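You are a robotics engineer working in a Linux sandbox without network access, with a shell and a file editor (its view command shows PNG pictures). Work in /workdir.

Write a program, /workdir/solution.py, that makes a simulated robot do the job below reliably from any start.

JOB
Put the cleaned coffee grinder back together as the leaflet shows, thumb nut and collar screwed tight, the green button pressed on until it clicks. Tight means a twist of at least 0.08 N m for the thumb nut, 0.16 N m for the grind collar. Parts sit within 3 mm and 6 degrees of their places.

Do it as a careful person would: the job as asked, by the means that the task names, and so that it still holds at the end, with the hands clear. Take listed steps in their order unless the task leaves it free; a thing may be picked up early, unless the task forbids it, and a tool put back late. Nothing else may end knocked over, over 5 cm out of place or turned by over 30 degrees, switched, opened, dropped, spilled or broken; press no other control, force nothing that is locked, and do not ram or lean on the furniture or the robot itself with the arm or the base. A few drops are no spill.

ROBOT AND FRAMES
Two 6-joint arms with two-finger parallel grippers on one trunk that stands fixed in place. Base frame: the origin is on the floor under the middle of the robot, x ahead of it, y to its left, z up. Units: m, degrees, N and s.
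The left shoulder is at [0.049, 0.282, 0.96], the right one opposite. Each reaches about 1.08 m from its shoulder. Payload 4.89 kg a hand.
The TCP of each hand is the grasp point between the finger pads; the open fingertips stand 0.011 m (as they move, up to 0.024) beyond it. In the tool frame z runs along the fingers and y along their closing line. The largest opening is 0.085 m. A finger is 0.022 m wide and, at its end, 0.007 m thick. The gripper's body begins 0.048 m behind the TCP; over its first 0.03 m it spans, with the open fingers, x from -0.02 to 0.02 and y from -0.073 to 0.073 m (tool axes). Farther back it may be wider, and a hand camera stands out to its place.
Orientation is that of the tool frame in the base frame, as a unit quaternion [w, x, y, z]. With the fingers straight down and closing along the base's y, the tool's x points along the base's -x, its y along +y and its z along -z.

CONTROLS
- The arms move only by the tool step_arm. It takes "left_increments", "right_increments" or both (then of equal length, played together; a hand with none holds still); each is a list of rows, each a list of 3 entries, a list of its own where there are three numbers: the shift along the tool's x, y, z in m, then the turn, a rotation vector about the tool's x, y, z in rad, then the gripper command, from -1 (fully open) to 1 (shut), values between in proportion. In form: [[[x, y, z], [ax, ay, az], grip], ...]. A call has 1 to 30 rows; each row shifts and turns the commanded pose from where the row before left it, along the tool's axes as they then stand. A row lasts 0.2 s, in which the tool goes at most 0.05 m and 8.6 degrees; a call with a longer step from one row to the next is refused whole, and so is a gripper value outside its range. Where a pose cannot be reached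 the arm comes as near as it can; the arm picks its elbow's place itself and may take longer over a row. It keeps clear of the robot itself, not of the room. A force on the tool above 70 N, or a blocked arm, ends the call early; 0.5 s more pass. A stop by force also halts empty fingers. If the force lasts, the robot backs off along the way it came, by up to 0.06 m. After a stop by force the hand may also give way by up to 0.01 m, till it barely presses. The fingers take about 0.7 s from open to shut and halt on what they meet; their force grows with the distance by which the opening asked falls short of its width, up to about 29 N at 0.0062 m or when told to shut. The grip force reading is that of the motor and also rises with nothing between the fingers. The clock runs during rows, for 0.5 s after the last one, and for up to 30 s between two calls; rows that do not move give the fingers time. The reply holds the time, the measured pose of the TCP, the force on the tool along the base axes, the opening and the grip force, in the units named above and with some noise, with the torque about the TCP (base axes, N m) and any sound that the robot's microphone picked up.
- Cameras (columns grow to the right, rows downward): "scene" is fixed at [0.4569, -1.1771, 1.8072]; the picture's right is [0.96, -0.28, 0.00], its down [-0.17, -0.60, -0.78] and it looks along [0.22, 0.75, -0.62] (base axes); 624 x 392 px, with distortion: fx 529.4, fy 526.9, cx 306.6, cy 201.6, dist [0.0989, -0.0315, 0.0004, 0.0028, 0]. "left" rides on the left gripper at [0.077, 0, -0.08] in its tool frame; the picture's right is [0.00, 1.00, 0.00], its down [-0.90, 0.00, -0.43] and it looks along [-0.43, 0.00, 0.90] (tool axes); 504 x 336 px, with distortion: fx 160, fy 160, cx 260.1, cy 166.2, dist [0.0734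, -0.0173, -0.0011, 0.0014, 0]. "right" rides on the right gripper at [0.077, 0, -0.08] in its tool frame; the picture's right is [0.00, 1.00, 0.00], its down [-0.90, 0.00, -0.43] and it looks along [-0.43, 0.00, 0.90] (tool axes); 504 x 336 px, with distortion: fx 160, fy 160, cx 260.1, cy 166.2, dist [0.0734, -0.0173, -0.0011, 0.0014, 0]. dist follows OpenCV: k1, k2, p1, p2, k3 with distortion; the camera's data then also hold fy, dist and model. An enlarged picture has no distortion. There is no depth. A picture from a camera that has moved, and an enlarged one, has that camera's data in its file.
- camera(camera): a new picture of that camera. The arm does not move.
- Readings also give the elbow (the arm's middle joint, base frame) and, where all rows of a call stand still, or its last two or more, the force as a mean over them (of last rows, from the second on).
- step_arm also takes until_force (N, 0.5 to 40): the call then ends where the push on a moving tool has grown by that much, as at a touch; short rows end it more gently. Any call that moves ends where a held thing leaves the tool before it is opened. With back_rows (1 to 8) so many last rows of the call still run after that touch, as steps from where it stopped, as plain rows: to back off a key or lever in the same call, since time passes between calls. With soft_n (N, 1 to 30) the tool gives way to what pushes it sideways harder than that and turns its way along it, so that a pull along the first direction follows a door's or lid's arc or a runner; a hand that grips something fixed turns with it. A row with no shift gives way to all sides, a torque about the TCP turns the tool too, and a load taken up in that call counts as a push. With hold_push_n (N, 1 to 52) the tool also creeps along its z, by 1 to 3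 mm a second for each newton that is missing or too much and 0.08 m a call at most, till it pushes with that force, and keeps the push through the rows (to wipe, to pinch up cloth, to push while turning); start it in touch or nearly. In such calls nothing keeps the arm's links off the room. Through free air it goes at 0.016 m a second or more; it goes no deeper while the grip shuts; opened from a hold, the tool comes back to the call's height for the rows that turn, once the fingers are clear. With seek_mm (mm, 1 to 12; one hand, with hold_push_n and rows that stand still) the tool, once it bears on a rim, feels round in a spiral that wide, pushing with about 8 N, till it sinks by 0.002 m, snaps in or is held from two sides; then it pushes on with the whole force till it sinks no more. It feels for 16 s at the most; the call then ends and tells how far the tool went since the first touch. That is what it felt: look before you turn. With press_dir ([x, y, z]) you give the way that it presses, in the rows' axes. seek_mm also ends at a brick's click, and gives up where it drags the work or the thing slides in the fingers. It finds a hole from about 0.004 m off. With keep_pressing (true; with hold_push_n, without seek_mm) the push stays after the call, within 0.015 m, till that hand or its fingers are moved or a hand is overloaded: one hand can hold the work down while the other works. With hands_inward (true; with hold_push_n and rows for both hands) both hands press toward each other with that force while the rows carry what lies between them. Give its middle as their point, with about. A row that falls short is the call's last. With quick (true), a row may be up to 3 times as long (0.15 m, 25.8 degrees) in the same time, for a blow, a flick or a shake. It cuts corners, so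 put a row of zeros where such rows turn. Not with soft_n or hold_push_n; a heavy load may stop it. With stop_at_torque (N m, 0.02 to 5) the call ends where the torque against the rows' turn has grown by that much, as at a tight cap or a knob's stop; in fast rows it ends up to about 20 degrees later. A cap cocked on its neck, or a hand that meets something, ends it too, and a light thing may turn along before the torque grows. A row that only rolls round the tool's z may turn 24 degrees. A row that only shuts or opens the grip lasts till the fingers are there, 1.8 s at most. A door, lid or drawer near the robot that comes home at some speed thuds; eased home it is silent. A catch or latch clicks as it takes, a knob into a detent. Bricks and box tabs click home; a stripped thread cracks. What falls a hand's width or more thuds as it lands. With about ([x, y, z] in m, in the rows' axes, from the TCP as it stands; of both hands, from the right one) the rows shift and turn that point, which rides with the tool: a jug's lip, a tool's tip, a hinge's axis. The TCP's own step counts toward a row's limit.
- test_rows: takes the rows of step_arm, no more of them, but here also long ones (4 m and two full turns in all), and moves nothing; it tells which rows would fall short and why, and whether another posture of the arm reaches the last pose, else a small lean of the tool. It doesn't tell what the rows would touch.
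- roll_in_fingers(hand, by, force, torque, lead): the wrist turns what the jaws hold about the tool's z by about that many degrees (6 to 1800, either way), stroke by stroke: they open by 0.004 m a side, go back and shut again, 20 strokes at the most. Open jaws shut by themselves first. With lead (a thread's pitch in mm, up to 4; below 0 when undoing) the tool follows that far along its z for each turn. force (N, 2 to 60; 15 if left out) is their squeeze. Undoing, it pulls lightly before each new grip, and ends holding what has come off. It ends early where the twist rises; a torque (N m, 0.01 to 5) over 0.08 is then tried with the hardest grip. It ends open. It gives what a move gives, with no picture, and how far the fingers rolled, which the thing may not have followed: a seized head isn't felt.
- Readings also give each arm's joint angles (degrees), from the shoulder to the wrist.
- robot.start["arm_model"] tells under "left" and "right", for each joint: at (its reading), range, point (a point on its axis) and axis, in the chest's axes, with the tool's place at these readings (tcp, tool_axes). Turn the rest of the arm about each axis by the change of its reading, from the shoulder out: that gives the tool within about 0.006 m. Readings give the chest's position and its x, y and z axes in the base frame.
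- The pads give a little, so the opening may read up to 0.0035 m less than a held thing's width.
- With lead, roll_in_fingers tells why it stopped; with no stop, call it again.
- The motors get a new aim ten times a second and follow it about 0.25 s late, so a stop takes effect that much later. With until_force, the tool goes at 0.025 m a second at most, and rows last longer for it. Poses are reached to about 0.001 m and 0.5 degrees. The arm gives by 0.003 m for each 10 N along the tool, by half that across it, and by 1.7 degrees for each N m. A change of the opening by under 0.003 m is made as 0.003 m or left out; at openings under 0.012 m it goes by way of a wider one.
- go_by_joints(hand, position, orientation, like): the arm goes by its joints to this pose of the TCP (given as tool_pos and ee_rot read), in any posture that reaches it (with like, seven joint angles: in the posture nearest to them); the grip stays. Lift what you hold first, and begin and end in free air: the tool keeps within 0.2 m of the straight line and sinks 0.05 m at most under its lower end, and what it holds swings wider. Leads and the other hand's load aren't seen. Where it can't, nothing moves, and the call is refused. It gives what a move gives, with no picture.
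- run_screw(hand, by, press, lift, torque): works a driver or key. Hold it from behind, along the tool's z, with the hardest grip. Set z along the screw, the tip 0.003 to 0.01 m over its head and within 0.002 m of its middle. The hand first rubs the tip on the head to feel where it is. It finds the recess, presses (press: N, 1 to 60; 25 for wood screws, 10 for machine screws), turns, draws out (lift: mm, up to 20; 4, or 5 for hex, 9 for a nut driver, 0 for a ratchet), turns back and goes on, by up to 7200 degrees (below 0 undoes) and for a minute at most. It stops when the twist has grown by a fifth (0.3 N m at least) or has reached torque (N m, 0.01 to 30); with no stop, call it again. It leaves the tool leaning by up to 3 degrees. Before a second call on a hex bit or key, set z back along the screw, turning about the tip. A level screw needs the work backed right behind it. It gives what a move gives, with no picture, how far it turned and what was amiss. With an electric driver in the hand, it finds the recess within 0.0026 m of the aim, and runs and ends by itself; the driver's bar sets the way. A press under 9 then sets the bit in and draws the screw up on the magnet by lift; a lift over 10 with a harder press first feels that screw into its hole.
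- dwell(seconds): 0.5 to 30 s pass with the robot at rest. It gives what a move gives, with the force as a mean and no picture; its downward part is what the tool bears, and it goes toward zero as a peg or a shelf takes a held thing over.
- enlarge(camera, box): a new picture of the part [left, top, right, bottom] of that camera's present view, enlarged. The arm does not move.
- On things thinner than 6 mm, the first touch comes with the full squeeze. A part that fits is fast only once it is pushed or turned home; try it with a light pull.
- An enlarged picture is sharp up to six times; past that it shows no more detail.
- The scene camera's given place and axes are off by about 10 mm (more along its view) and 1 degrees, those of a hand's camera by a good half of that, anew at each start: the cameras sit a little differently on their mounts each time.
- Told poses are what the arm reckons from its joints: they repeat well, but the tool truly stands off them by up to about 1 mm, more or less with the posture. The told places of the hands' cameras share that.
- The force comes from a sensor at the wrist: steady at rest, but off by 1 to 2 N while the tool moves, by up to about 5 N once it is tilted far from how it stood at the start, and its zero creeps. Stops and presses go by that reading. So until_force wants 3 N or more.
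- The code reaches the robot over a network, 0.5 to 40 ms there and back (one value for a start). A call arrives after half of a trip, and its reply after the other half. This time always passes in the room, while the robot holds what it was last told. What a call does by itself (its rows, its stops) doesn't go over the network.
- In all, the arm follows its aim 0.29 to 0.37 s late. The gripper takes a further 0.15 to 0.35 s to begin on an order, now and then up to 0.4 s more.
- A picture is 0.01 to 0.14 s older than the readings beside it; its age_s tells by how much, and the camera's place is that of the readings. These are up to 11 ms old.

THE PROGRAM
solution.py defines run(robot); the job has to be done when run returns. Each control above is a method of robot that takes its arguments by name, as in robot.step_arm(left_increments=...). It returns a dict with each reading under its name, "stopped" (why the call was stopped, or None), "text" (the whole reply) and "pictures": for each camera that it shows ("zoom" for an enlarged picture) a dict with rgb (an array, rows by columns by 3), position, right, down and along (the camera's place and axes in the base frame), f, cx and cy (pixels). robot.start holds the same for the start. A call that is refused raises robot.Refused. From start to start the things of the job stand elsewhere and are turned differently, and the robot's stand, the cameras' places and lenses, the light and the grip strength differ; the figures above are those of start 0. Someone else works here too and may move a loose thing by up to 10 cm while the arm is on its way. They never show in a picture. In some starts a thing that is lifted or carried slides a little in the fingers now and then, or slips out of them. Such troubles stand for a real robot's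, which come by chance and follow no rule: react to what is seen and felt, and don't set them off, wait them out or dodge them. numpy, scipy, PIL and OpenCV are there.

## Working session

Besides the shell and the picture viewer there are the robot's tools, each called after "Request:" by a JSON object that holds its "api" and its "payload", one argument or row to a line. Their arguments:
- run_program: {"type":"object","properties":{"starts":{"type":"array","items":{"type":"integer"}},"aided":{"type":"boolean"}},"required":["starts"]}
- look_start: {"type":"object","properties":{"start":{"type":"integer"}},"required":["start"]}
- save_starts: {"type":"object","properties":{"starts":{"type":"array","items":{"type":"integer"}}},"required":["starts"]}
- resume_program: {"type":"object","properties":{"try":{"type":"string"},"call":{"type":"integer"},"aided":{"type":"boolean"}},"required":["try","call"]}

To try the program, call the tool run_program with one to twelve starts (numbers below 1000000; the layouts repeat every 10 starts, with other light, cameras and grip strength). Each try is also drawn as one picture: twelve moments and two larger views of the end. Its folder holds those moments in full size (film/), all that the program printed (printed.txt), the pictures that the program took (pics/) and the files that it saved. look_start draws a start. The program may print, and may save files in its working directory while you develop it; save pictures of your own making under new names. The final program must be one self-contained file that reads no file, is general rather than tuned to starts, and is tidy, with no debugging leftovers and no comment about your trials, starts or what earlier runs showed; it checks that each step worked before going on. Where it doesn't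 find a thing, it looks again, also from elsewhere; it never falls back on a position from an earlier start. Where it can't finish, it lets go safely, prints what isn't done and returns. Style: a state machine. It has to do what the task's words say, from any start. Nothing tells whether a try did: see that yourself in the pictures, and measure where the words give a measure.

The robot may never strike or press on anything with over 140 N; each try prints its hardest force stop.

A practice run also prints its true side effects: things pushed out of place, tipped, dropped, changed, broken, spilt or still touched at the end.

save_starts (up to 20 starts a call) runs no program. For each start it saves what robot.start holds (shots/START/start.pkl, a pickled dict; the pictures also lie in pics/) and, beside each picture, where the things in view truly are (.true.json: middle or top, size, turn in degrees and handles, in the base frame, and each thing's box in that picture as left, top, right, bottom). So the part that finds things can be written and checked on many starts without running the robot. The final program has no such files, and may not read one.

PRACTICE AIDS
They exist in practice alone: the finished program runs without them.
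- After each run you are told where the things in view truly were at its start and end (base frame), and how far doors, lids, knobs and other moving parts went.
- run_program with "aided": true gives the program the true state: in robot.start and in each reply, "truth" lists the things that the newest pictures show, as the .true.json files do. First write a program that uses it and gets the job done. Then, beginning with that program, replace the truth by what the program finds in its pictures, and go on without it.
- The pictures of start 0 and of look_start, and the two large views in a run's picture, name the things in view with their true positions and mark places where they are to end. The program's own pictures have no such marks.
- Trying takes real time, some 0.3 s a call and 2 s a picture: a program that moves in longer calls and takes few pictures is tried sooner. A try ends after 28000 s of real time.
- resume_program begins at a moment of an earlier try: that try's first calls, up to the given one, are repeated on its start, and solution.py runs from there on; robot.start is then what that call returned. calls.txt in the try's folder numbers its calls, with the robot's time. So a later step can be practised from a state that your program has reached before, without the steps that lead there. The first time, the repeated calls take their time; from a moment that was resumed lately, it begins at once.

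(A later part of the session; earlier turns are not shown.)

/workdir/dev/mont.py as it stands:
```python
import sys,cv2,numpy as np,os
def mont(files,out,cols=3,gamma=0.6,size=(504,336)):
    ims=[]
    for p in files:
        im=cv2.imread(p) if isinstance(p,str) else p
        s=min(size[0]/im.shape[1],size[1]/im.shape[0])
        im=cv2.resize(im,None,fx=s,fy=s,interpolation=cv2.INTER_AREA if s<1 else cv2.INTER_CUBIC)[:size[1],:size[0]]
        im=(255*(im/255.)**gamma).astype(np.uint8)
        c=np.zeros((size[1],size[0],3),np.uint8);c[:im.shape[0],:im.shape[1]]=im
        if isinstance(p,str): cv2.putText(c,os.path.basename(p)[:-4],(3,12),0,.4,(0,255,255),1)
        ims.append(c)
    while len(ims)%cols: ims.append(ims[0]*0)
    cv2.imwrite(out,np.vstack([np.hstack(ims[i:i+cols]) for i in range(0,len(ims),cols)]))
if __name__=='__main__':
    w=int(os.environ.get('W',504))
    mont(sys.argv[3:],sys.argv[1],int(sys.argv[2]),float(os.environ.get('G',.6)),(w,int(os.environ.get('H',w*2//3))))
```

```bash
cd /workdir && cat src/50_arm* && sed -n 1,330p src/60_job.py
```

```text
# ---------------------------------------------------------------- an arm with its hand and camera

class Arm:
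    def __init__(self, robot, side):
        self.robot, self.side = robot, side
        self.outward = 1 if side == "left" else -1
        self.reply = robot.start
        self.kinematics = Kinematics(robot.start["arm_model"][side], np.array(robot.start["chest position"]))
        self.lens = robot.start["pictures"][side]
        self.mount = CAMERA_MOUNT
        self.grip = -1.0
        self.sounds = ""

    def read(self, name):
        return np.array(self.reply[f"{self.side}_{name}"], float)

    @property
    def pose(self):
        return Frame(self.read("tool_pos"), Rotation.from_quat(np.roll(self.read("ee_rot"), -1)).as_matrix())

    @property
    def opening(self):
        return float(self.read("grip_width"))

    @property
    def force(self):
        return self.read("mean force" if f"{self.side}_mean force" in self.reply else "wrist_force")

    @property
    def holding(self):
        return self.opening > 1.5 * MM and self.read("grasp_force") > 0.8

    def step(self, rows, **options):
        """Plays the rows. Returns why they were stopped, if they were."""
        for first in range(0, len(rows), 30):
            self.reply = self.robot.step_arm(**{f"{self.side}_increments": rows[first:first + 30]}, **options)
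            self.sounds += str(self.reply.get("heard", ""))
            if self.reply["stopped"]:
                return self.reply["stopped"]
        return None

    def follow(self, frames, rest=0, **options):
        """Takes the tool through the frames, one a row unless that is too far, then rests some rows."""
        poses = [self.pose]
        for frame in frames:
            change = angle_change(poses[-1], frame)
            rows = int(max(np.linalg.norm(frame.p - poses[-1].p) / 0.049, np.linalg.norm(change) / 8.4)) + 1
            poses += blend(poses[-1], frame, rows, change)
        poses += poses[-1:] * rest
        stopped = self.step([[a.into(b.p).tolist(), Rotation.from_matrix(a.R.T @ b.R).as_rotvec().round(9).tolist(), self.grip]
                             for a, b in zip(poses, poses[1:])], **options)
        if stopped and "left the tool" in stopped and self.holding:
            gaps = [np.linalg.norm(frame.p - self.pose.p) + 0.1 * np.linalg.norm(frame.R - self.pose.R) for frame in frames]
            return self.follow(frames[np.argmin(gaps):], rest, **options) if gaps else None
        return stopped

    def go(self, goal, step=0.02, start=None, **options):
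        """Goes to a pose in a straight line; with a start, along the line from there."""
        start = start or self.pose
        change = angle_change(start, goal)
        rows = int(max(np.linalg.norm(goal.p - start.p) / step, np.linalg.norm(change) / TURN_STEP)) + 1
        return self.follow(blend(start, goal, rows, change), **options)

    def shift(self, by, step=0.02, **options):
        return self.go(self.pose.shifted(by), step, **options)

    def bear_on(self, way, force, frames=(), rest=5, **options):
        """Follows the frames while the tool presses the given way."""
        return self.follow(frames, rest, hold_push_n=force, press_dir=(way @ self.pose.R).tolist(), **options)

    def twist(self, centre):
        """The torque on the tool about the vertical through a point."""
        return (self.read("wrist_torque") + np.cross(self.pose.p - centre, self.force))[2]

    def steady_twist(self, centre):
        values = []
        for _ in range(3):
            self.follow([], rest=2)
            values.append(self.twist(centre))
        return np.mean(values)

    def set_fingers(self, *openings):
        """Drives the fingers to each of the openings in turn."""
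        grips = np.clip(1 - 2 * np.array(openings) / FULL_OPENING, -1, 1).tolist()
        self.grip = grips[-1]
        if self.step([[[0.0] * 3, [0.0] * 3, grip] for grip in grips + [self.grip] * 2]):
            self.follow([], rest=3)

    def zoom(self, point, radius):
        """An enlarged picture of a ball round the point."""
        lens = View(self.lens, self.pose @ self.mount)
        half = lens.size / 2 * np.clip(2 * radius * lens.pixels_per_metre(point) / lens.size[1], 1 / 6, 1)
        middle = np.clip(lens.project(point), half, lens.size - half)
        box = np.clip(np.r_[middle - half, middle + half], 0, np.tile(lens.size, 2))
        return self.robot.enlarge(camera=self.side, box=box.tolist())["pictures"]["zoom"]

    def look(self, point=None, radius=None, blockers=()):
        """A view from the hand's camera: the whole of it, or enlarged round a point."""
        picture = self.zoom(point, radius) if radius else self.robot.camera(camera=self.side)["pictures"][self.side]
        tool = Frame(self.pose.p, told_camera(picture).R @ CAMERA_MOUNT.R.T)
        return View(picture, tool @ self.mount, [hand_solid(tool, self.opening), *blockers])

    def look_in_hand(self, point, radius):
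        """An enlarged view round a point, both in the tool frame."""
        return View(self.zoom(self.pose.out(point), radius), self.mount, [hand_solid(Frame(), self.opening)])

    def calibrate(self):
        """Measures how the camera sits on the open hand. Returns whether that worked."""
        pictures = [self.zoom(self.pose.out([0, side * 0.046, -0.01]), 0.027) for side in (-1, 1)]
        self.mount, quality = calibrate_on_fingers(pictures, CAMERA_MOUNT, self.opening)
        return quality > 0.7


# ---------------------------------------------------------------- the job

# Where the hands look from, one after the other: distance ahead, distance to either side, lean.
STANCES = ((0.72, 0.28, 15), (0.62, 0.45, 5), (0.8, 0.19, 15), (0.6, 0.2, 10))
MOST_VISITS = 14


class State(Enum):
    CALIBRATE = auto()
    SURVEY = auto()
    SEARCH = auto()
    MAKE_ROOM = auto()
    NEXT_PART = auto()
    INSPECT = auto()
    PLAN = auto()
    APPROACH = auto()
    GRASP = auto()
    CARRY = auto()
    SET_DOWN = auto()
    ALIGN = auto()
    SLIDE_IN = auto()
    SEAT = auto()
    RELEASE = auto()
    CHECK = auto()
    NUDGE = auto()
    PRESS = auto()
    SCREW = auto()
    RECOVER = auto()
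    FINISH = auto()
    GIVE_UP = auto()
    DONE = auto()


class Trouble(Exception):
    """A step did not go as planned."""


class Assembly:
    """The state machine. Each state is the method of its name, which returns the next state."""

    def __init__(self, robot):
        self.robot = robot
        self.arms = [Arm(robot, "left"), Arm(robot, "right")]
        self.room, self.middle = Room(), 0.0
        self.part = self.move = self.load = self.target = self.let_go_at = None
        self.troubled = False   # something has gone wrong since the last survey
        self.felt = False       # the part was felt to come to rest on its seat
        self.fast = False       # it has been pressed or screwed home
        self.turned = 0         # how far it has been screwed down
        self.upset = set()      # the parts that may have fallen over
        self.hunts = Counter()  # how often each has been looked for as a fallen one
        self.visits = Counter()

    def run(self, state=State.CALIBRATE):
        while state is not State.DONE:
            self.visits[state, self.part] += 1
            if self.visits[state, self.part] > MOST_VISITS:
                state = State.GIVE_UP
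            state = self.attempt(getattr(self, state.name.lower())) or State.RECOVER

    def attempt(self, action):
        """What the action returns, or None if it runs into trouble."""
        try:
            return action()
        except Exception as trouble:
            if not isinstance(trouble, (Trouble, self.robot.Refused)): raise  #D
            print(f"{self.part.name if self.part else 'grinder'}: {trouble}")
            return None

    # -- helpers

    @property
    def arm(self):
        return self.move.arm

    @property
    def arms_by_choice(self):
        return sorted(self.arms, key=lambda arm: arm is not self.arm)

    @property
    def station(self):
        part, move = self.part, self.move
        return loose_station(part, move.grip, move.spot, False) if move.spot else self.room.seat_station(part, move.grip)

    @property
    def goal(self):
        """The tool's pose with the held part at its target."""
        return self.target @ self.load.frame.inverse()

    @property
    def shortfall(self):
        """From the target to the held part, in the grinder's axes and in mm."""
        return ((self.arm.pose @ self.load.frame).p - self.target.p) @ self.room.grinder.R / MM

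    def near_seat(self, frame):
        return np.linalg.norm((self.part.middle(frame) - self.room.seat(self.part).p) * LEVEL) < 0.04

    def travel(self, arm, goal, wary=False):
        """Takes the hand to a pose. It feels its way among the loose parts, and over the last stretch if wary."""
        load = self.load if self.load and arm is self.arm else None
        planner = Planner(arm, self.room)
        start = planner.way_out(arm.pose, arm.opening, load)
        if np.linalg.norm(start.p - arm.pose.p) > MM:
            print(" way out", (start.p - arm.pose.p) / MM)  #D
            arm.go(start, 0.005, until_force=8)
        way = planner.route(start, goal, arm.opening, load)
        if way is None:
            raise Trouble("there is no free way for the arm")
        brisk = way[:-1] if wary else way
        high = max((i + 1 for i, pose in enumerate(brisk) if pose.p[2] > planner.floor(arm.opening, load) - 0.02), default=0)
        stopped = high and arm.follow(way[:high], rest=2)
        stopped = stopped or way[high:] and arm.follow(way[high:], rest=2, until_force=10)
        if load:
            self.feel_load()
        if stopped:
            raise Trouble(stopped)

    def park(self, keep=None):
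        for arm in self.arms:
            goal = Frame(np.array([0.48, 0.5 * arm.outward, 1.2]), tool_axes(15 * arm.outward, 0))
            if arm is not keep and np.linalg.norm(goal.p - arm.pose.p) > 0.02:
                self.travel(arm, goal)

    def take_stance(self, state):
        ahead, aside, lean = STANCES[(self.visits[state, self.part] - 1) % len(STANCES)]
        if any(arm.pose.p[2] < 1.18 for arm in self.arms) and self.room.grinder:
            self.park()
        goals = {arm: Frame(np.array([ahead, self.middle + aside * arm.outward, 1.19]), tool_axes(0, lean))
                 for arm in self.arms}
        for arm in sorted(goals, key=lambda arm: (arm.pose.p[1] - goals[arm].p[1]) * arm.outward):
            if np.linalg.norm(goals[arm].p - arm.pose.p) > 0.05:
                arm.go(goals[arm], TRAVEL_STEP, rest=2)
            if arm.grip > -1:
                arm.set_fingers(FULL_OPENING)

    def feel_load(self):
        if not self.arm.holding:
            raise Trouble("it slipped out of the fingers")

    def look_at(self, arm, part, frame, radius=None):
        return arm.look(part.middle(frame), radius or 1.3 * part.extent + 0.02, self.room.solids(part))

    def look_for(self, parts, views, places):
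        """Takes a closer look at the likeliest spots in each arm's views, and notes the parts found there."""
        loose, tries = self.room.loose, Counter()
        seen = [(score, arm, part, frame) for arm, view in views for part in parts
                for score, frame in sightings(view, part, places, 2 * MM) if score > SIGHTING_SCORE]
        for _, arm, part, frame in sorted(seen, key=lambda sighting: -sighting[0]):
            vacant = all(np.linalg.norm(frame.p - loose[other].p) > max(part.radius, other.radius) for other in loose)
            if vacant and part not in loose and tries[part] < 4:
                tries[part] += 1
                frame = locate_loose(self.look_at(arm, part, frame), part, frame)
                if frame:
                    loose[part] = frame

    def look_for_fallen(self, part, views):
        """Takes a closer look wherever the counter is not bare, and notes where the part most likely lies."""
        room, tried, found = self.room, [], []
        places = room.places((0.8, self.middle), 0.35, 0.75, 5 * MM)
        seen = [(score, arm, place) for arm, view in views for score, place in odd_places(view, part, places, room.solids())]
        ledges = room.grinder.out(np.array(LEDGES) * MM)
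        seen += [(0, min(self.arms, key=lambda arm: np.linalg.norm(arm.pose.p - place)), place) for place in ledges]
        for _, arm, place in sorted(seen, key=lambda sighting: -sighting[0]):
            if all(np.linalg.norm(place - other) > 0.02 for other in tried):
                tried.append(place)
                view = self.look_at(arm, part, Frame(place), 2 * part.extent + 0.03)
                found.append(locate_fallen([view], part, place, 0.6 * part.extent + 0.015))
                if found[-1][1] > CLEAR_SUPPORT:
                    break
        frame, score = max(found, key=lambda result: result[1])
        self.hunts[part] += 1
        if score > (CLEAR_SUPPORT if self.hunts[part] <= len(STANCES) else FAIR_SUPPORT):
            room.loose[part] = frame
            self.upset.add(part)

    def look_from_aside(self, frame, views):
        """Takes a hand to where it sees the part well, and otherwise than in the views. Returns its arm."""
        options = {arm: Planner(arm, self.room, self.part).lookout(self.part, frame, views) for arm in self.arms}
        arm = min(options, key=lambda arm: options[arm][0] + 3 * np.linalg.norm(arm.pose.p - frame.p))
        self.park(arm)
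        self.travel(arm, options[arm][1])
        arm.set_fingers(FULL_OPENING)
        return arm

    def see_load(self):
        """Measures how the part sits in the fingers. Returns whether it has stayed where it was."""
        part, before = self.part, self.load.frame
        self.load.squash = 0.9 * max(1 - self.arm.opening / (2 * part.radius), 0) * bool(self.move.grip.squash)
        view = self.arm.look_in_hand(part.middle(before), 1.3 * part.extent + 0.016)
        frame, quality = locate_in_fingers(view, self.load)
        change = before.inverse() @ frame
        print(" in hand", (frame.p - before.p) / MM, round(change.tilt, 1), round(quality, 2))  #D
        if quality < POOR_FIT:
            raise Trouble("it is not seen in the fingers")
        self.load.frame = frame
        return bool(np.linalg.norm(change.p) < 3 * MM and change.tilt < 3)

    def choose_target(self):
        """Picks the spin at which the held part is best put down. Returns whether there is one."""
        arm, station, grasp = self.arm, self.station, self.load.frame.inverse()
        planner, targets = Planner(arm, self.room), spins(station.frame, SPINS)
        costs = planner.station_costs(station, self.move.grip, grasp)
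        costs += [abs(planner.yaw_change(arm.pose, target @ grasp)) / 600 for target in targets]
        if station.keyed:
            costs[SPINS % 180 != 0] = np.inf
        self.target = targets[costs.argmin()]
        return np.isfinite(costs.min())

    def choose_spot(self):
        """Picks a bare spot for the held part, other than the last one tried. Returns whether there is one."""
        part, tried = self.part, self.move.spot or Frame()
        held = self.arm.pose @ self.load.frame
        for like, place, yaw in itertools.product((tried, held), self.room.free_spots(part), range(0, 360, 45)):
            self.move.spot = part.resting(place, like.tilt, yaw)
            if np.linalg.norm(tried.p - place) > 0.1 and self.choose_target():
                return True
        return False

    def lower_and_let_go(self):
        arm = self.arm
        arm.shift((self.room.counter - arm.pose.p[2]) * UP, 0.003, until_force=4)
        self.load = None
        arm.set_fingers(self.move.grip.wide)
        arm.shift(loose_station(self.part, self.move.grip, self.target, False).track[-1], 0.01)

    def carry_aside(self):
        if self.choose_spot():
            self.travel(self.arm, self.goal.shifted(self.station.track[-1]))

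    def see_grinder(self, arm):
        """Measures the grinder's place anew from where the hand is."""
        room = self.room
        blockers = [part.solid(frame) for part, frame in room.loose.items()]
        if self.load:
            blockers.append(self.load.solid(arm.pose))
        seat = room.seat(self.part).p
        views = [arm.look((seat + room.grinder.out((0.02, 0, 0.12))) / 2, 0.12, blockers),
                 arm.look(seat, self.part.radius + 0.025, blockers)]
        frame, _ = best_shift(views, room.edges, room.grinder, level_shifts(6 * MM, 0.5 * MM), 0.5 * MM)
        frame, quality = fit_edges(views, room.edges, frame, (3, 3, 0.5, 0, 0, 2))
        print(" grinder", (frame.p - room.grinder.p) / MM, round(frame.yaw - room.grinder.yaw, 2), round(quality, 2))  #D
        shift = frame.p - room.grinder.p
        if quality < (POOR_FIT if np.linalg.norm(shift) < 2 * MM else FAIR_FIT):
            raise Trouble("the grinder is not where it was")
        room.grinder = frame.shifted(-shift * UP * ramp(quality, GOOD_FIT, CLEAR_FIT))

    # -- states

    def calibrate(self):
        views = [View(picture, told_camera(picture)) for picture in self.robot.start["pictures"].values()]
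        near = spot_red_housing(views, COUNTER_HEIGHT)
        self.middle = 0 if near is None else near[1]
        self.take_stance(State.CALIBRATE)
        return State.SURVEY if all([arm.calibrate() for arm in self.arms]) else State.CALIBRATE

    def survey(self):
        room = self.room
        self.take_stance(State.SURVEY)
        wide = [arm.look() for arm in self.arms]
        near = spot_red_housing(wide, COUNTER_HEIGHT)
        if near is None:
            return State.SURVEY
        grinder = find_grinder([arm.look(near + 0.1 * UP, 0.18) for arm in self.arms], near, room.edges, room.grinder)
        if not grinder:
            return State.SURVEY
        print("grinder", grinder.p / MM, grinder.yaw)  #D
        room.grinder, self.middle, self.troubled = grinder, grinder.p[1], False
        room.leaflet, room.wall = room.leaflet or find_leaflet(wide, grinder), room.wall or find_wall(wide, grinder)
        del self.visits[State.SURVEY, self.part], self.visits[State.SEARCH, self.part]
        return State.SEARCH

    def search(self):
        room, stances = self.room, self.visits[State.SEARCH, self.part]
        if self.hunts[self.part] >= 3 * len(STANCES):
            return State.GIVE_UP
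        self.take_stance(State.SEARCH)
        known, room.loose = room.loose, room.loose if stances > 1 else {}
        tiles = [(arm, arm.look(np.array([x, arm.pose.p[1] + y, room.counter]), 0.16, room.solids()))
                 for arm in self.arms for x in (0.66, 0.93) for y in (-0.17, 0.17)]
        self.look_for(room.missing, tiles, room.places((0.8, self.middle), 0.35, 0.75))
        room.loose = {**known, **room.loose}
        if self.part in room.missing:
            self.look_for_fallen(self.part, tiles)
        print("missing", [p.name for p in room.missing])  #D
        if room.missing and stances < len(STANCES):
            return State.SEARCH
        if self.move and self.move.part in room.missing and self.move.part is self.part:
            return State.CHECK
        return State.NEXT_PART if self.part else State.MAKE_ROOM

    def make_room(self):
        room = self.room
        move = plan_slide(room, self.arms)
        if not move.arm or self.visits[State.MAKE_ROOM, self.part] > 3:
            return State.NEXT_PART
        arm, hold = move.arm, room.grinder @ move.grasp
        print(" slide", arm.side, (move.spot.p - room.grinder.p) / MM, move.spot.yaw - room.grinder.yaw, move.cost)  #D
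        self.park(arm)
        arm.set_fingers(move.grip.wide)
        self.travel(arm, hold.shifted(SLIDE_HOVER * UP))
        if not arm.go(hold, 0.005, until_force=6):
            arm.set_fingers(0)
            arm.bear_on(UP, 11)
            way = [frame @ move.grasp for frame in slide(room.grinder, move.spot, 28)]
            arm.bear_on(UP, 11, [frame @ hold.inverse() @ arm.pose for frame in way], rest=2)
            print(" dragged", (arm.pose.p - way[-1].p) / MM, arm.force, self.robot.truth.get("grinder body"))  #D
            arm.bear_on(-UP, 3, rest=12, soft_n=1)
            print(" settled", (arm.pose.p - way[-1].p) / MM, tool_angles(arm.pose), arm.force, self.robot.truth.get("grinder body"))  #D
            arm.set_fingers(move.grip.wide)
            room.grinder = move.spot
        arm.shift(SLIDE_HOVER * UP, 0.008)
        return State.SURVEY

    def next_part(self):
        room = self.room
        if room.fitted == LEAFLET_ORDER:
            return State.FINISH
        part = self.part = LEAFLET_ORDER[len(room.fitted)]
        if self.troubled:
            return State.SURVEY
        if part not in room.loose:
            return State.SEARCH
        frame = room.loose[part]
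        return State.PLAN if self.near_seat(frame) or (frame.upright and part not in self.upset) else State.INSPECT

    def inspect(self):
        """Looks from two sides which way up a part lies."""
        part, loose, views = self.part, self.room.loose, []
```

```bash
cd /workdir && sed -n 331,640p src/60_job.py; cat dev/rec.py
```

```text
        for _ in range(2):
            frame = loose[part]
            place = part.middle(frame) * LEVEL + (frame.p[2] - part.lift(frame.tilt)) * UP
            views.append(self.look_at(self.look_from_aside(frame, views), part, frame, 1.5 * part.extent + 0.03))
            loose[part], score = locate_fallen(views, part, place, part.extent)
            print(" truly", (part.middle(loose[part]) - true_thing(self).get("centre", 0)) / MM, true_thing(self).get("tilt"))  #D
            if score < FAIR_SUPPORT:
                del loose[part]
                return State.SEARCH
        if loose[part].upright:
            self.upset.discard(part)
        return State.PLAN

    def plan(self):
        room = self.room
        move = plan_move(room, self.arms, self.part)
        move = move if move.arm else plan_clearing(room, self.arms, self.part)
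        if not move.arm:
            raise Trouble("no hand can take it to its seat")
        self.move, self.part = move, move.part
        print("====", self.part.name, self.arm.side, tool_angles(room.loose[self.part] @ move.grasp), move.grip.width, move.grip.lean, round(move.cost, 2), move.spot and (move.spot.p, round(move.spot.tilt)))  #D
        return State.APPROACH

    def approach(self):
        arm, part, move, room = self.arm, self.part, self.move, self.room
        before = room.loose[part]
        self.park(arm)
        arm.set_fingers(move.grip.wide)
        self.travel(arm, (before @ move.grasp).shifted(loose_station(part, move.grip, before, True).track[-1]))
        frame = locate_loose(self.look_at(arm, part, before), part, before)
        if not frame and self.near_seat(before):
            return State.CHECK
        if not frame:
            del room.loose[part]
            self.look_for([part], [(arm, self.look_at(arm, part, before, 0.15))], room.places(before.p, 0.13, 0.13))
            return State.NEXT_PART
        room.loose[part] = frame
        moved = np.linalg.norm(frame.p - before.p) > 5 * MM or np.abs(frame.R - before.R).max() > 0.07
        return State.PLAN if moved else State.GRASP

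    def grasp(self):
        arm, part, grip = self.arm, self.part, self.move.grip
        frame = self.room.loose[part]
        goal, hover = frame @ self.move.grasp, loose_station(part, grip, frame, True).track[-1]
        arm.go(goal, 0.005, goal.shifted(hover), rest=1, until_force=6)
        if np.linalg.norm(arm.pose.p - goal.p) > 3 * MM:
            arm.go(goal.shifted(hover), 0.01)
            raise Trouble("the hand met something on its way down")
        if grip.height < 1 and frame.p[2] < self.room.counter + 3 * MM:
            growth = fingertip_reach(grip.width * MM) - fingertip_reach(grip.wide)
            arm.shift(-(growth + 4 * MM) * UP, MM, until_force=3)
            print(" counter", (arm.pose.p - goal.p) / MM, arm.force)  #D
            arm.shift(-growth * arm.pose.R[2, 2] * UP)
        arm.set_fingers(*np.linspace(grip.width + grip.squash + 3, grip.width, 5) * MM if grip.squash else [0])
        print(" width", arm.opening, arm.read("grasp_force"), arm.force, (arm.pose.p - goal.p) / MM)  #D
        load, self.felt = Load(part, arm.pose.inverse() @ frame), False
        caught = arm.holding and arm.opening < grip.slack - 4 * MM
        stuck = caught and arm.shift(hover, 0.005, rest=1, until_force=10) and arm.holding
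        self.fast = bool(stuck and not part.pitch)
        if stuck or not caught or not arm.holding:
            self.room.misses[grip] += 1
            self.upset.add(part)
            arm.set_fingers(grip.wide)
            arm.go(goal.shifted(hover), 0.01, rest=2)
            return State.NEXT_PART if not (stuck and self.near_seat(frame)) else State.SCREW if part.pitch else State.CHECK
        self.turned = 0
        self.load = load
        del self.room.loose[part]
        return State.CARRY

    def carry(self):
        arm = self.arm
        if not self.choose_target():
            raise Trouble("it cannot be put down as it is held")
        hover = self.goal.shifted(self.station.track[-1])
        self.travel(arm, hover if self.move.spot else Planner(arm, self.room).vantage(hover, arm.opening, self.load))
        return State.SET_DOWN if self.move.spot else State.ALIGN

    def set_down(self):
        arm = self.arm
        unmoved = self.attempt(self.see_load)
        if unmoved is False:
            return State.CARRY
        if arm.go(self.goal.shifted((5 + self.move.grip.drop) * MM * UP), 0.004, until_force=4) and unmoved:
            raise Trouble("something stands on the spot meant for it")
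        self.room.loose[self.part] = self.target
        self.lower_and_let_go()
        return State.NEXT_PART

    def align(self):
        before = self.room.grinder
        self.see_grinder(self.arm)
        self.target = self.room.grinder @ before.inverse() @ self.target
        if not self.see_load():
            return State.CARRY
        self.travel(self.arm, self.goal.shifted(self.station.track[-1]), wary=True)
        return State.SLIDE_IN if self.part is CUP else State.SEAT

    def slide_in(self):
        """Slides the cup between the rails until it touches the housing, then back to its place."""
        arm, front = self.arm, self.room.grinder.R[:, 0]
        hover, start = arm.pose, self.goal.shifted((CUP_SLIDE * front + 2 * UP) * MM)
        if not arm.go(start, 0.003, until_force=5):
            arm.go(start.shifted(-(CUP_SLIDE + 7) * MM * front), 0.0015, start, until_force=4)
            print(" in", self.shortfall)  #D
            self.feel_load()
            if self.shortfall[0] < 6:
                arm.shift(3 * MM * front, rest=1)
                self.felt = bool(arm.shift(-6 * MM * UP, 0.001, until_force=4))
                print(" down", self.shortfall)  #D
                return State.RELEASE
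            arm.go(start, 0.003, until_force=8)
        arm.go(hover, 0.005, until_force=8)
        return State.CARRY

    def seat(self):
        """Lowers the part until it rests, or as far as the fingers can follow it."""
        arm, part, release = self.arm, self.part, self.move.grip.release
        rest, width, hover = release + part.proud, arm.opening, self.goal.shifted(self.station.track[-1])
        limit = rest + (9 if release else 2.5)
        touched = arm.go(self.goal.shifted((release or rest - 4) * MM * UP), 0.003 if part is GUARD else 0.002, hover, until_force=5)
        print(" down", self.shortfall, arm.force)  #D
        if self.shortfall[2] > limit and arm.holding:
            arm.bear_on(-UP, 6, seek_mm=3)
            print(" sought", self.shortfall, arm.force)  #D
        if not arm.holding or abs(arm.opening - width) > 4 * MM:
            self.upset.add(part)
            return State.RELEASE
        if self.shortfall[2] < limit:
            self.felt = bool(touched and not release)
            return State.RELEASE
        if arm.shift((hover.p - arm.pose.p) * UP, 0.004, until_force=15):
            return State.RELEASE
        if self.station.keyed:
            tries = self.visits[State.SEAT, part]
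            self.load.frame = spins(self.load.frame, [4 * tries * (-1) ** tries])[0]
        return State.CARRY

    def release(self):
        arm, part = self.arm, self.part
        away = self.goal.shifted(self.station.track[2])
        self.load, self.room.loose[part] = None, self.room.seat(part).shifted(part.proud * MM * UP)
        arm.set_fingers(self.move.grip.slack)
        arm.shift(max(away.p[2] - arm.pose.p[2], 0) * UP, 0.008, rest=2)
        self.let_go_at = arm.pose
        return State.CHECK

    def check(self):
        """Looks whether the part sits in its place, if need be from two sides."""
        arm, part, room, views = self.arm, self.part, self.room, []
        for again in (False, True):
            if again or part in room.missing:
                arm = self.look_from_aside(room.seat(part), views)
                self.see_grinder(arm)
            place = room.seat(part).shifted((0 if self.fast else part.proud) * MM * UP)
            views.append(self.look_at(arm, part, place))
            frame, quality = locate_on_seat(views, part, place, FAIR_FIT if self.felt else GOOD_FIT)
            print(" sits", place.into(frame.p) / MM, round(frame.tilt, 1), round(quality, 2), self.felt)  #D
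            seen = quality > (POOR_FIT if self.felt and again else FAIR_FIT)
            if seen and np.linalg.norm(frame.p - place.p) < 3 * MM and frame.tilt < 5:
                room.loose[part] = place
                if part.proud and not self.fast:
                    return State.SCREW if part.pitch else State.PRESS
                room.fitted += (part,)
                del room.loose[part]
                self.felt = self.fast = False
                return State.NEXT_PART
        frame = frame if seen else part in self.upset and locate_perched(views, part, room.seat(part))
        if not frame:
            room.loose.pop(part, None)
            raise Trouble("it is not on its seat")
        room.loose[part] = frame
        cocked = self.move.grip.squash and frame.upright and self.visits[State.NUDGE, part] < 6
        return State.NUDGE if cocked else State.NEXT_PART

    def nudge(self):
        """Draws a soft part that lies cocked back over its seat, pressing lightly with a fingertip on either side."""
        arm, part, move = self.arm, self.part, self.move
        frame, seat = self.room.loose[part], self.room.seat(part)
        astray = (part.middle(frame) - seat.p) * LEVEL
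        hover, touch = self.let_go_at.shifted(astray), seat.shifted(part.height * UP) @ move.grasp
        self.park(arm)
        arm.set_fingers(move.grip.width * MM)
        self.travel(arm, hover)
        arm.shift((touch.p - hover.p - 2 * MM) * UP, 0.002, until_force=3)
        start = arm.pose.shifted(-MM * UP)
        arm.go(start.shifted(-astray - 0.02 * frame.R[:, 2] * LEVEL - MM * UP), 0.0007, start, rest=2, until_force=7)
        print(" nudge", (arm.pose.p - start.p) / MM, arm.force)  #D
        arm.shift((hover.p - arm.pose.p) * UP, 0.008)
        arm.set_fingers(move.grip.slack)
        return State.CHECK

    def press(self):
        """Presses the button on with the shut fingertips, harder and harder until it clicks."""
        arm, pose = plan_press(self.room, self.arms_by_choice, self.part)
        if not arm:
            raise Trouble("no hand can press it")
        print(" press with", arm.side, tool_angles(pose))  #D
        self.move.arm = arm
        self.park(arm)
        arm.set_fingers(0)
        self.travel(arm, pose.shifted(0.015 * UP))
        arm.sounds = ""
        arm.go(pose.shifted(-4 * MM * UP), 0.003, until_force=4)
        for force in (18, 28, 40, 52):
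            arm.bear_on(-UP, force)
            print(" press", (arm.pose.p - pose.p) / MM, arm.force)  #D
            self.fast = self.felt = "snap" in arm.sounds or "click" in arm.sounds
            if self.fast:
                break
        arm.go(pose.shifted(TOUCH_HOVER * UP), 0.008)
        arm.set_fingers(self.move.grip.slack)
        return State.CHECK if self.fast else State.NEXT_PART

    def screw(self):
        """Turns the part down its thread, stroke by stroke, until it is tight."""
        part, room, slack = self.part, self.room, self.move.grip.slack
        arm, stroke = plan_stroke(room, self.arms_by_choice, part)
        if not arm:
            raise Trouble("no hand can turn it")
        self.move.arm, before = arm, room.grinder
        print(" stroke", arm.side, len(stroke), tool_angles(stroke[0]))  #D
        self.park(arm)
        arm.set_fingers(slack)
        self.travel(arm, stroke[0].shifted(0.035 * UP))
        self.see_grinder(arm)
        axis, stroke = room.grinder.p, [frame.shifted(-before.p) for frame in stroke]
        if arm.go(stroke[0].shifted(axis), 0.005, until_force=6):
            raise Trouble("the hand met something on its way down")
        needed, sweep = 360 * part.proud / part.pitch, (len(stroke) - 1) * TURN_STEP
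        most = max(needed, self.turned) + 1000
        while self.turned < most and not self.fast:
            arm.set_fingers(0)
            start, step = arm.pose, TURN_STEP if self.turned + sweep < needed - 150 else TURN_STEP / 2
            stopped = arm.follow([start.swung(axis, -angle).shifted(-(0.3 + part.pitch * angle / 360) * MM * UP)
                                  for angle in np.arange(step, sweep + 1, step)], stop_at_torque=part.torque + 0.04)
            done = (tool_angles(start)[0] - tool_angles(arm.pose)[0] + 20) % 360 - 20
            self.turned, strain = self.turned + done, arm.force
            print(" turned", round(self.turned), arm.force, arm.read("wrist_torque")[2], arm.opening)  #D
            arm.set_fingers(slack)
            axis = axis + (strain - arm.force) * LEVEL * ARM_GIVE / 2
            arm.follow([frame.shifted(axis) for frame in stroke[max(0, round(done / TURN_STEP))::-1]], rest=1)
            self.fast = self.felt = bool(stopped and self.tighten(axis))
        room.grinder = Frame(axis, room.grinder.R)
        arm.shift(0.035 * UP, 0.008, rest=2)
        return State.CHECK if self.fast else State.NEXT_PART

    def tighten(self, axis):
        """Turns on in small steps, till the twist stays high or a firm stop comes. Returns whether the part is tight."""
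        arm, snug = self.arm, 1.5 * self.part.torque
        start, idle, twists, tight = arm.pose, arm.steady_twist(axis), [0], False
        arm.set_fingers(0)
        while not tight and len(twists) < (55 if max(twists) > 0.85 * snug else 20):
            arm.follow([arm.pose.swung(axis, -0.8)], rest=2)
            twists.append(arm.twist(axis) - idle)
            print(round(twists[-1], 2), end=" ")  #D
            firm = twists[-1] > snug + 0.08 and arm.steady_twist(axis) - idle > snug + 0.05
            tight = firm or sum(twist > snug for twist in twists) >= 10
        arm.set_fingers(self.move.grip.slack)
        arm.go(start, rest=1)
        return tight

    def recover(self):
        """Has what is held put aside, and then everything looked over anew."""
        self.troubled = True
        self.upset.add(self.part)
        if not self.load:
            return State.SURVEY
        self.arm.follow([], rest=4)
        if self.arm.holding and self.choose_spot():
            return State.CARRY
        if self.arm.holding:
            self.lower_and_let_go()
        elif not self.move.spot and np.hypot(*self.shortfall[:2]) < 15:
            return State.RELEASE
        self.load = None
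        return State.SURVEY

    def give_up(self):
        if self.load:
            self.attempt(self.carry_aside)
            self.attempt(self.lower_and_let_go)
        return State.FINISH

    def finish(self):
        if self.room.grinder:
            self.attempt(self.park)
        left = [part.name for part in LEAFLET_ORDER if part not in self.room.fitted]
        print(f"Not done: still to be fitted are {', '.join(left)}." if left else "The grinder is put together.")
        return State.DONE


def run(robot):
    Assembly(robot).run()


# ================= dev recorder (not in the final program)
import pickle as _pk, base64 as _b64, zlib as _zl, traceback as _tb, dataclasses as _dc, enum as _en, time as _tm
np.set_printoptions(precision=2, suppress=True, linewidth=170)
_NAMES = {'green button': 'start button'}
class _Rec:
    def __init__(s, robot):
        s._r = robot; s.start = robot.start; s.Refused = robot.Refused; s.n = 0; s.log = []; s.truth = {}; s.state = ''; s.t = 0
        for t in robot.start.get('truth', []): s.truth[t['name']] = t
    def __getattr__(s, name):
        f = getattr(s._r, name)
        def call(**k):
            o = f(**k); s.n += 1; s.t = o.get('time_s', s.t)
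            for t in o.get('truth') or []: s.truth[t['name']] = t
            e = {a: b for a, b in o.items() if a != 'pictures'}
            for p in (o.get('pictures') or {}).values(): s.pic = e['pic'] = dict(p, rgb=cv2.imencode('.png', p['rgb'])[1])
            s.log.append(dict(n=s.n, call=name, args=k, reply=e, state=s.state))
            if o['stopped']: print(f'   [{s.n}] stop:', o['stopped'].split(';')[0].replace('the force on the tool changed by as much as was asked','touch').replace('stopped in ','')[:200])
            for l in o['text'].split('\n'):
                if name not in ('enlarge', 'camera') and l and not l.startswith(('left', 'right', 'time_s', 'chest', 'stopped in', 'stops so far')): print(f'   [{s.n}] >>', l[:300])
            return o
        return call
def _dump(o):
    if isinstance(o, Part): return ('#P', o.name)
    if isinstance(o, Arm): return ('#A', o.side)
    if isinstance(o, _Rec): return ('#R',)
    if isinstance(o, _en.Enum): return ('#E', o.name)
    if type(o).__name__ in globals() and hasattr(o, '__dict__') and not isinstance(o, dict): return ('#O', type(o).__name__, _dump(vars(o)))
    if isinstance(o, dict): return ('#D', type(o), [(_dump(a), _dump(b)) for a, b in o.items()])
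    if isinstance(o, (list, set, tuple)): return ('#L', type(o), [_dump(a) for a in o])
    return o
def _load(o, job):
    if isinstance(o, tuple) and o and isinstance(o[0], str) and o[0][:1] == '#':
        if o[0] == '#P': return [p for p in LEAFLET_ORDER if p.name == o[1]][0]
        if o[0] == '#A': return job.arms[o[1] == 'right']
        if o[0] == '#R': return job.robot
        if o[0] == '#E': return State[o[1]]
        if o[0] == '#D': return o[1]({_load(a, job): _load(b, job) for a, b in o[2]})
        if o[0] == '#L': return o[1](_load(a, job) for a in o[2])
        x = Room() if o[1] == 'Room' else object.__new__(globals()[o[1]]); vars(x).update(_load(o[2], job)); return x
    return o
_RESUME = None
_STOP = None
_HOOK = None
def true_thing(job): return job.robot.truth.get(_NAMES.get(job.part.name, job.part.name), {})
def truth_of(job, part):
    t = job.robot.truth.get(_NAMES.get(part.name, part.name)); b = job.robot.truth.get('grinder body')
    if not t or not b: return ''
    R = turn('z', b['yaw'] - 90); G = Frame(np.r_[b['centre'][:2], .822] - .04 * R[:, 0], R)
    return f"truth xy {G.into(t['centre'])[:2] / MM} z {(np.array(t['foot_top_z']) - .822) / MM} tilt {t['tilt']} yaw {wrap(t['yaw'] - b['yaw']):.0f} body {b['centre'][:2]} {b['yaw']}"
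def run(robot):
    global print
    import builtins, functools; logf = open('log.txt', 'w'); print = functools.partial(builtins.print, file=logf, flush=True)
    rec = _Rec(robot); saves = []; views = []
    state = None
    if _RESUME:
        start, state, data, arms, rec.n = _pk.loads(_zl.decompress(_b64.b64decode(_RESUME)))
        rec.start = start
    job = Assembly(rec)
    if _RESUME:
        vars(job).update(_load(data, job))
        for arm, a in zip(job.arms, arms): vars(arm).update(_load(a, job))
    look, lih = Arm.look, Arm.look_in_hand
    def looking(arm, *a, f=look, **k):
        v = f(arm, *a, **k); cam = v.camera if f is look else arm.pose @ arm.mount
        views.append(dict(n=rec.n, pic=rec.pic, state=rec.state, side=arm.side, cam=(cam.p, cam.R), hand=f is lih, mount=(arm.mount.p, arm.mount.R), opening=arm.opening,
                          truth=dict(rec.truth), job=_dump({a: b for a, b in vars(job).items() if not callable(b)})))
        return v
    Arm.look = looking; Arm.look_in_hand = lambda arm, *a: looking(arm, *a, f=lih)
    init = View.__init__
    def wrapped(name, f):
        def g():
            part = job.part.name if job.part else ''
            rec.state = f'{name}:{part}'
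            saves.append((name, part, _dump({a: b for a, b in vars(job).items() if not callable(b)}),
                          [_dump({a: b for a, b in vars(arm).items() if a != 'lens' and b is not rec.start}) for arm in job.arms], rec.n))
            if _STOP and _STOP(name, part): return None
            print(f'[{rec.n}] {name}', end=' ')
            out = f()
            if name in ('check',): print('   ', truth_of(job, job.part))
            return out
        return g
    names = [s.name.lower() for s in State] if 'State' in globals() else 'survey plan approach grasp carry align seat release'.split()
    for name in names:
        if hasattr(job, name): setattr(job, name, wrapped(name, getattr(job, name)))
    try:
        if _HOOK: _HOOK(job)
        elif state: job.run(State[state.upper()] if 'State' in globals() else state)
        else: job.run()
    except Exception as e: _tb.print_exc(file=logf); builtins.print('EXC', rec.state, repr(e))
    finally:
        Arm.look = look; Arm.look_in_hand = lih
        start = {k: v for k, v in rec.start.items() if k != 'truth'}
        start['pictures'] = {k: dict(v, rgb=np.zeros_like(v['rgb'])) for k, v in start['pictures'].items()}
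        _pk.dump(dict(start=start, saves=saves, log=rec.log, views=views), open('rec.pkl', 'wb'))
        builtins.print('last', rec.state, 'calls', rec.n, 'time', rec.t, 'cpu', round(_tm.process_time()))
```

```bash
cd /workdir && cat dev/lib.py | head -120; cat dev/sub.py; cat dev/resume.py; cat dev/t_right.py
```

```text
import glob,sys,os,pickle,time
exec(''.join(open(f).read() for f in sorted(glob.glob('/workdir/src/*.py'))))
sys.path.insert(0,'/workdir/dev')
from mont import mont
np.set_printoptions(precision=2,suppress=True,linewidth=190)
NOM=Frame(np.array([.077,0,-.08]),Rotation.from_matrix(np.array([[0,1,0],[-.9028,0,-.43],[-.43,0,.9028]]).T).as_matrix())
NAMES={'button':'start button','cup':'grounds cup','paddle':'paddle wheel','cone':'cone burr','nut':'thumb nut','ring':'ring burr','gasket':'gasket','collar':'grind collar','hopper':'bean hopper','guard':'finger guard','lid':'hopper lid'}
def draw(v,P,s=2,g=.6,col=(0,255,0)):
    a=(255*(np.clip(v.image[:,:,::-1],0,255)/255.)**g).astype(np.uint8);a=cv2.resize(a,None,fx=s,fy=s,interpolation=cv2.INTER_CUBIC)
    for u in v.project(P) if len(P) else []: cv2.circle(a,tuple(np.round((np.clip(u,-99,9999)+.5)*s-.5).astype(int).tolist()),1,col,-1)
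    return a
def survey(s,tags=('tile',)):
    D,T,S=pickle.load(open(f'/workdir/keep/s{s}.pkl','rb'));M=pickle.load(open('/workdir/keep/mounts.pkl','rb'));V=[]
    for d in D:
        h=d[1]
        if d[0] in tags:
            tool=Frame(np.array(d[3][h+'_tool_pos']),told_camera(d[2]).R@NOM.R.T)
            v=View(d[2],tool@Frame(*M[s,h]),[hand_solid(tool,.085)]);v.hand=h;v.tag=d[0];V.append(v)
    tr={k:Frame(np.r_[T[n]['centre'][:2],.822],turn('z',T[n]['yaw'])) for k,n in NAMES.items()}
    b=T['grinder body'];R=turn('z',b['yaw']-90);tr['body']=Frame(np.r_[b['centre'][:2],.822]-.04*R[:,0],R)
    b=T['leaflet'];tr['leaflet']=Frame(np.r_[b['centre'][:2],.822],turn('z',b['yaw']-90))
    return V,tr,S
def true_room(s):
    V,tr,S=survey(s,());room=Room(tr['body']);f=f'/workdir/keep/room{s}.pkl'
    if not os.path.exists(f):
        V=survey(s,('full',))[0];L=find_leaflet(V,room.grinder);pickle.dump((L.p,L.R),open(f,'wb'))
    room.leaflet=Frame(*pickle.load(open(f,'rb')));room.wall=Frame(*pickle.load(open(f'/workdir/keep/wall{s}.pkl','rb')))
    room.loose={p:Frame(tr[k].p,tr[k].R@turn('z',90)) for k,p in zip(NAMES,LEAFLET_ORDER)}
    return room,S
exec(open('/workdir/dev/rec.py').read().split("_RESUME = None")[0].split("class _Rec")[0]+"\ndef _load"+open('/workdir/dev/rec.py').read().split("_RESUME = None")[0].split("def _load")[1])
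class Obj: pass
def rec(run):
    return pickle.load(open(glob.glob(f'/workdir/runs/{run}*')[0]+'/rec.pkl','rb'))
def fake_job(R,data):
    rb=Obj();rb.start=R['start'];job=Obj();job.robot=rb;job.arms=[Arm(rb,'left'),Arm(rb,'right')];vars(job).update(_load(data,job));return job
def true_frames(T):
    tr={n:Frame(np.r_[t['centre'][:2],t['foot_top_z'][0]],turn('z',t['yaw'])) for n,t in T.items() if 'foot_top_z' in t}
    if 'start button' in tr: tr['green button']=tr['start button']
    b=T['grinder body'];R=turn('z',b['yaw']-90);tr['body']=Frame(np.r_[b['centre'][:2],.822]-.04*R[:,0],R);return tr
def rview(R,n):
    d=[v for v in R['views'] if v['n']==n][0];cam=Frame(*d['cam']);tool=cam@Frame(*d['mount']).inverse()
    v=View(dict(d['pic'],rgb=cv2.imdecode(d['pic']['rgb'],1)),cam,[hand_solid(tool,d['opening'])]);v.tool=tool;v.job=fake_job(R,d['job']);v.d=d
    v.truth=true_frames(d['truth']) if d['truth'] else None;return v
def overlay(v,edges,frame,s=1,g=.45):
    return draw(v,v.outline(edges,frame)[0],s,g)
def roommap(room,z=(.008,.03,.1),px=.0025,half=.65):
    X=np.arange(1.15,.5,-px);Y=room.grinder.p[1]+np.arange(half,-half,-px);im=np.full((len(X),len(Y),3),255,np.uint8)
    for k,h in enumerate(z):
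        P=grid(X,Y,[room.counter+h]);im[(room.clearance(P,room.solids())<0).reshape(len(X),-1)]=200-70*k
    im[(room.inset(P)<0).reshape(len(X),-1)]=(200,200,255);return im
def saved(run,state,key,k=0):
    R=rec(run);S=[s for s in R['saves'] if s[0]==state and (str(key) in s[1] or key==s[4])][k];job=fake_job(R,S[2])
    for arm,a in zip(job.arms,S[3]): vars(arm).update(_load(a,job))
    return job
def tool_of(r,h): return Frame(np.array(r[h+'_tool_pos']),Rotation.from_quat(np.roll(r[h+'_ee_rot'],-1)).as_matrix())
def trace(run,a,b,name,h):
    for e in rec(run)['log']:
        r=e['reply']
        if a<=e['n']<=b and h+'_tool_pos' in r:
            t=[t for t in r.get('truth') or [] if t['name']==name];T=tool_of(r,h)
            print(e['n'],e['state'][:8],T.p/MM,tool_angles(T).round(),r[h+'_grip_width'],r[h+'_grasp_force'],r[h+'_wrist_force'],*((T.into(t[0]['centre'])/MM,t[0]['tilt'],t[0]['foot_top_z']) if t else ()))
def views_of(pat,state,last=True):
    """yield (run, view) for the last view of each visit of a state"""
    import re
    for d in sorted(glob.glob(f'/workdir/runs/{pat}')):
        R=pickle.load(open(d+'/rec.pkl','rb'));V=R['views']
        for a,b in zip(V,V[1:]+[None]):
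            if re.search(state,a['state']) and not (last and b and b['n']==a['n']+1 and b['state']==a['state']):
                v=rview(R,a['n']);v.tag=f"{d.split('start')[-1]}:{a['n']}";yield v
def label(im,t):
    cv2.putText(im,t,(3,18),0,.6,(0,255,255),1);return im
def show(F,W=300): mont(F,'/tmp/m.png',min(len(F),1520//W),1,(W,W*2//3))
def matched(v,edges,frame,g=.4):
    P,N,C=v.outline(edges,frame);U=v.project(P);o,f=v.find_edges(U,N,C,3);a=draw(v,[],1,g)
    for u,ok in zip(U,f&(abs(o)<1.3)): cv2.circle(a,tuple(np.round(u).astype(int).tolist()),1,(0,255,0) if ok else (0,0,255),-1)
    return a
def sub(f,a,b,n=1):
    f='/workdir/src/'+[x for x in __import__('os').listdir('/workdir/src') if x.startswith(str(f))][0]
    s=open(f).read();assert s.count(a)>=1,(f,a);assert n==0 or s.count(a)==1,('many',f,a);open(f,'w').write(s.replace(a,b))
def between(f,a,b,new):
    f='/workdir/src/'+[x for x in __import__('os').listdir('/workdir/src') if x.startswith(str(f))][0]
    s=open(f).read();i=s.index(a);j=s.index(b,i+1) if b else len(s);open(f,'w').write(s[:i]+new+s[j:])
"""resume.py RUN STATE PART [extra.py...] : builds a solution that resumes at the last such state (or STATE = call number)"""
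import sys,pickle,zlib,base64,subprocess,glob
run=glob.glob(f'/workdir/runs/{sys.argv[1]}*')[0];R=pickle.load(open(run+'/rec.pkl','rb'))
S=[s for s in R['saves'] if s[0]==sys.argv[2] and (sys.argv[3] in s[1] or sys.argv[3]==str(s[4]))][0]
blob=base64.b64encode(zlib.compress(pickle.dumps((R['start'],S[0],S[2],S[3],S[4])))).decode()
open('/tmp/res.py','w').write(f'_RESUME="{blob}"\n')
subprocess.run(['/workdir/dev/build.sh','dev/rec.py','/tmp/res.py']+sys.argv[4:])
print('try',run.split('/')[-1],'call',S[4])
from lib import *
mode,N=sys.argv[1],int(sys.argv[2]);only=sys.argv[3:] 
rng=np.random.default_rng(1)
def arms_of(S):
    rb=Obj();rb.start=S;return [Arm(rb,'left'),Arm(rb,'right')]
for part in LEAFLET_ORDER:
    if only and not any(o in part.name for o in only): continue
    for tilt in (part.rests if mode=='fall' else [0]):
        res=[];t=time.time()
        for k in range(N):
            room,S=true_room(k%10);arms=arms_of(S);room=room.at_step(part);src=room.loose[part]
            while 1:
                a=rng.uniform(0,360);pl=src.p+radial(a)*rng.uniform(.03,.13 if mode=='fall' else .1);f=part.resting(pl,tilt,rng.uniform(0,360))
                S_=Load(part,f).spheres();P_=S_[:,:3].copy();P_[:,2]=np.maximum(P_[:,2],.85 if 0 else .828)
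                if min(s.distance(P_).min() for s in room.solids(part))>(0 if mode=='fall' else .006) and .01<room.inset(P_).min() and room.inset(P_).max()<COUNTER_DEPTH-.002: break
            room.loose[part]=f;seq=''
            for _ in range(7):
                if mode=='fall' and room.loose[part].upright: break
                m=plan_move(room,arms,part)
                if not m.arm: m=plan_clearing(room,arms,part)
                if not m.arm: seq+=f'X({pl[0]:.2f},{pl[1]:.2f},w{(COUNTER_DEPTH-room.inset(pl))*100:.0f},g{room.solids()[0].distance(pl)*100:.0f},l{room.solids()[-1].distance(pl)*100:.0f})';break
                if not m.spot: seq+='s';break
                seq+='c' if m.part is not part else 'u' if m.spot.upright else 'l'
                room.loose[m.part]=Frame(m.spot.p*LEVEL+.822*UP) if m.spot.tilt<80 and m.spot.tilt<room.loose[m.part].tilt-5 else m.spot
            res.append(f'{k%10}{seq}')
        print(part.name,tilt,f"fail {sum('X' in r for r in res)}/{N}",*res,round(time.time()-t),flush=True)
```

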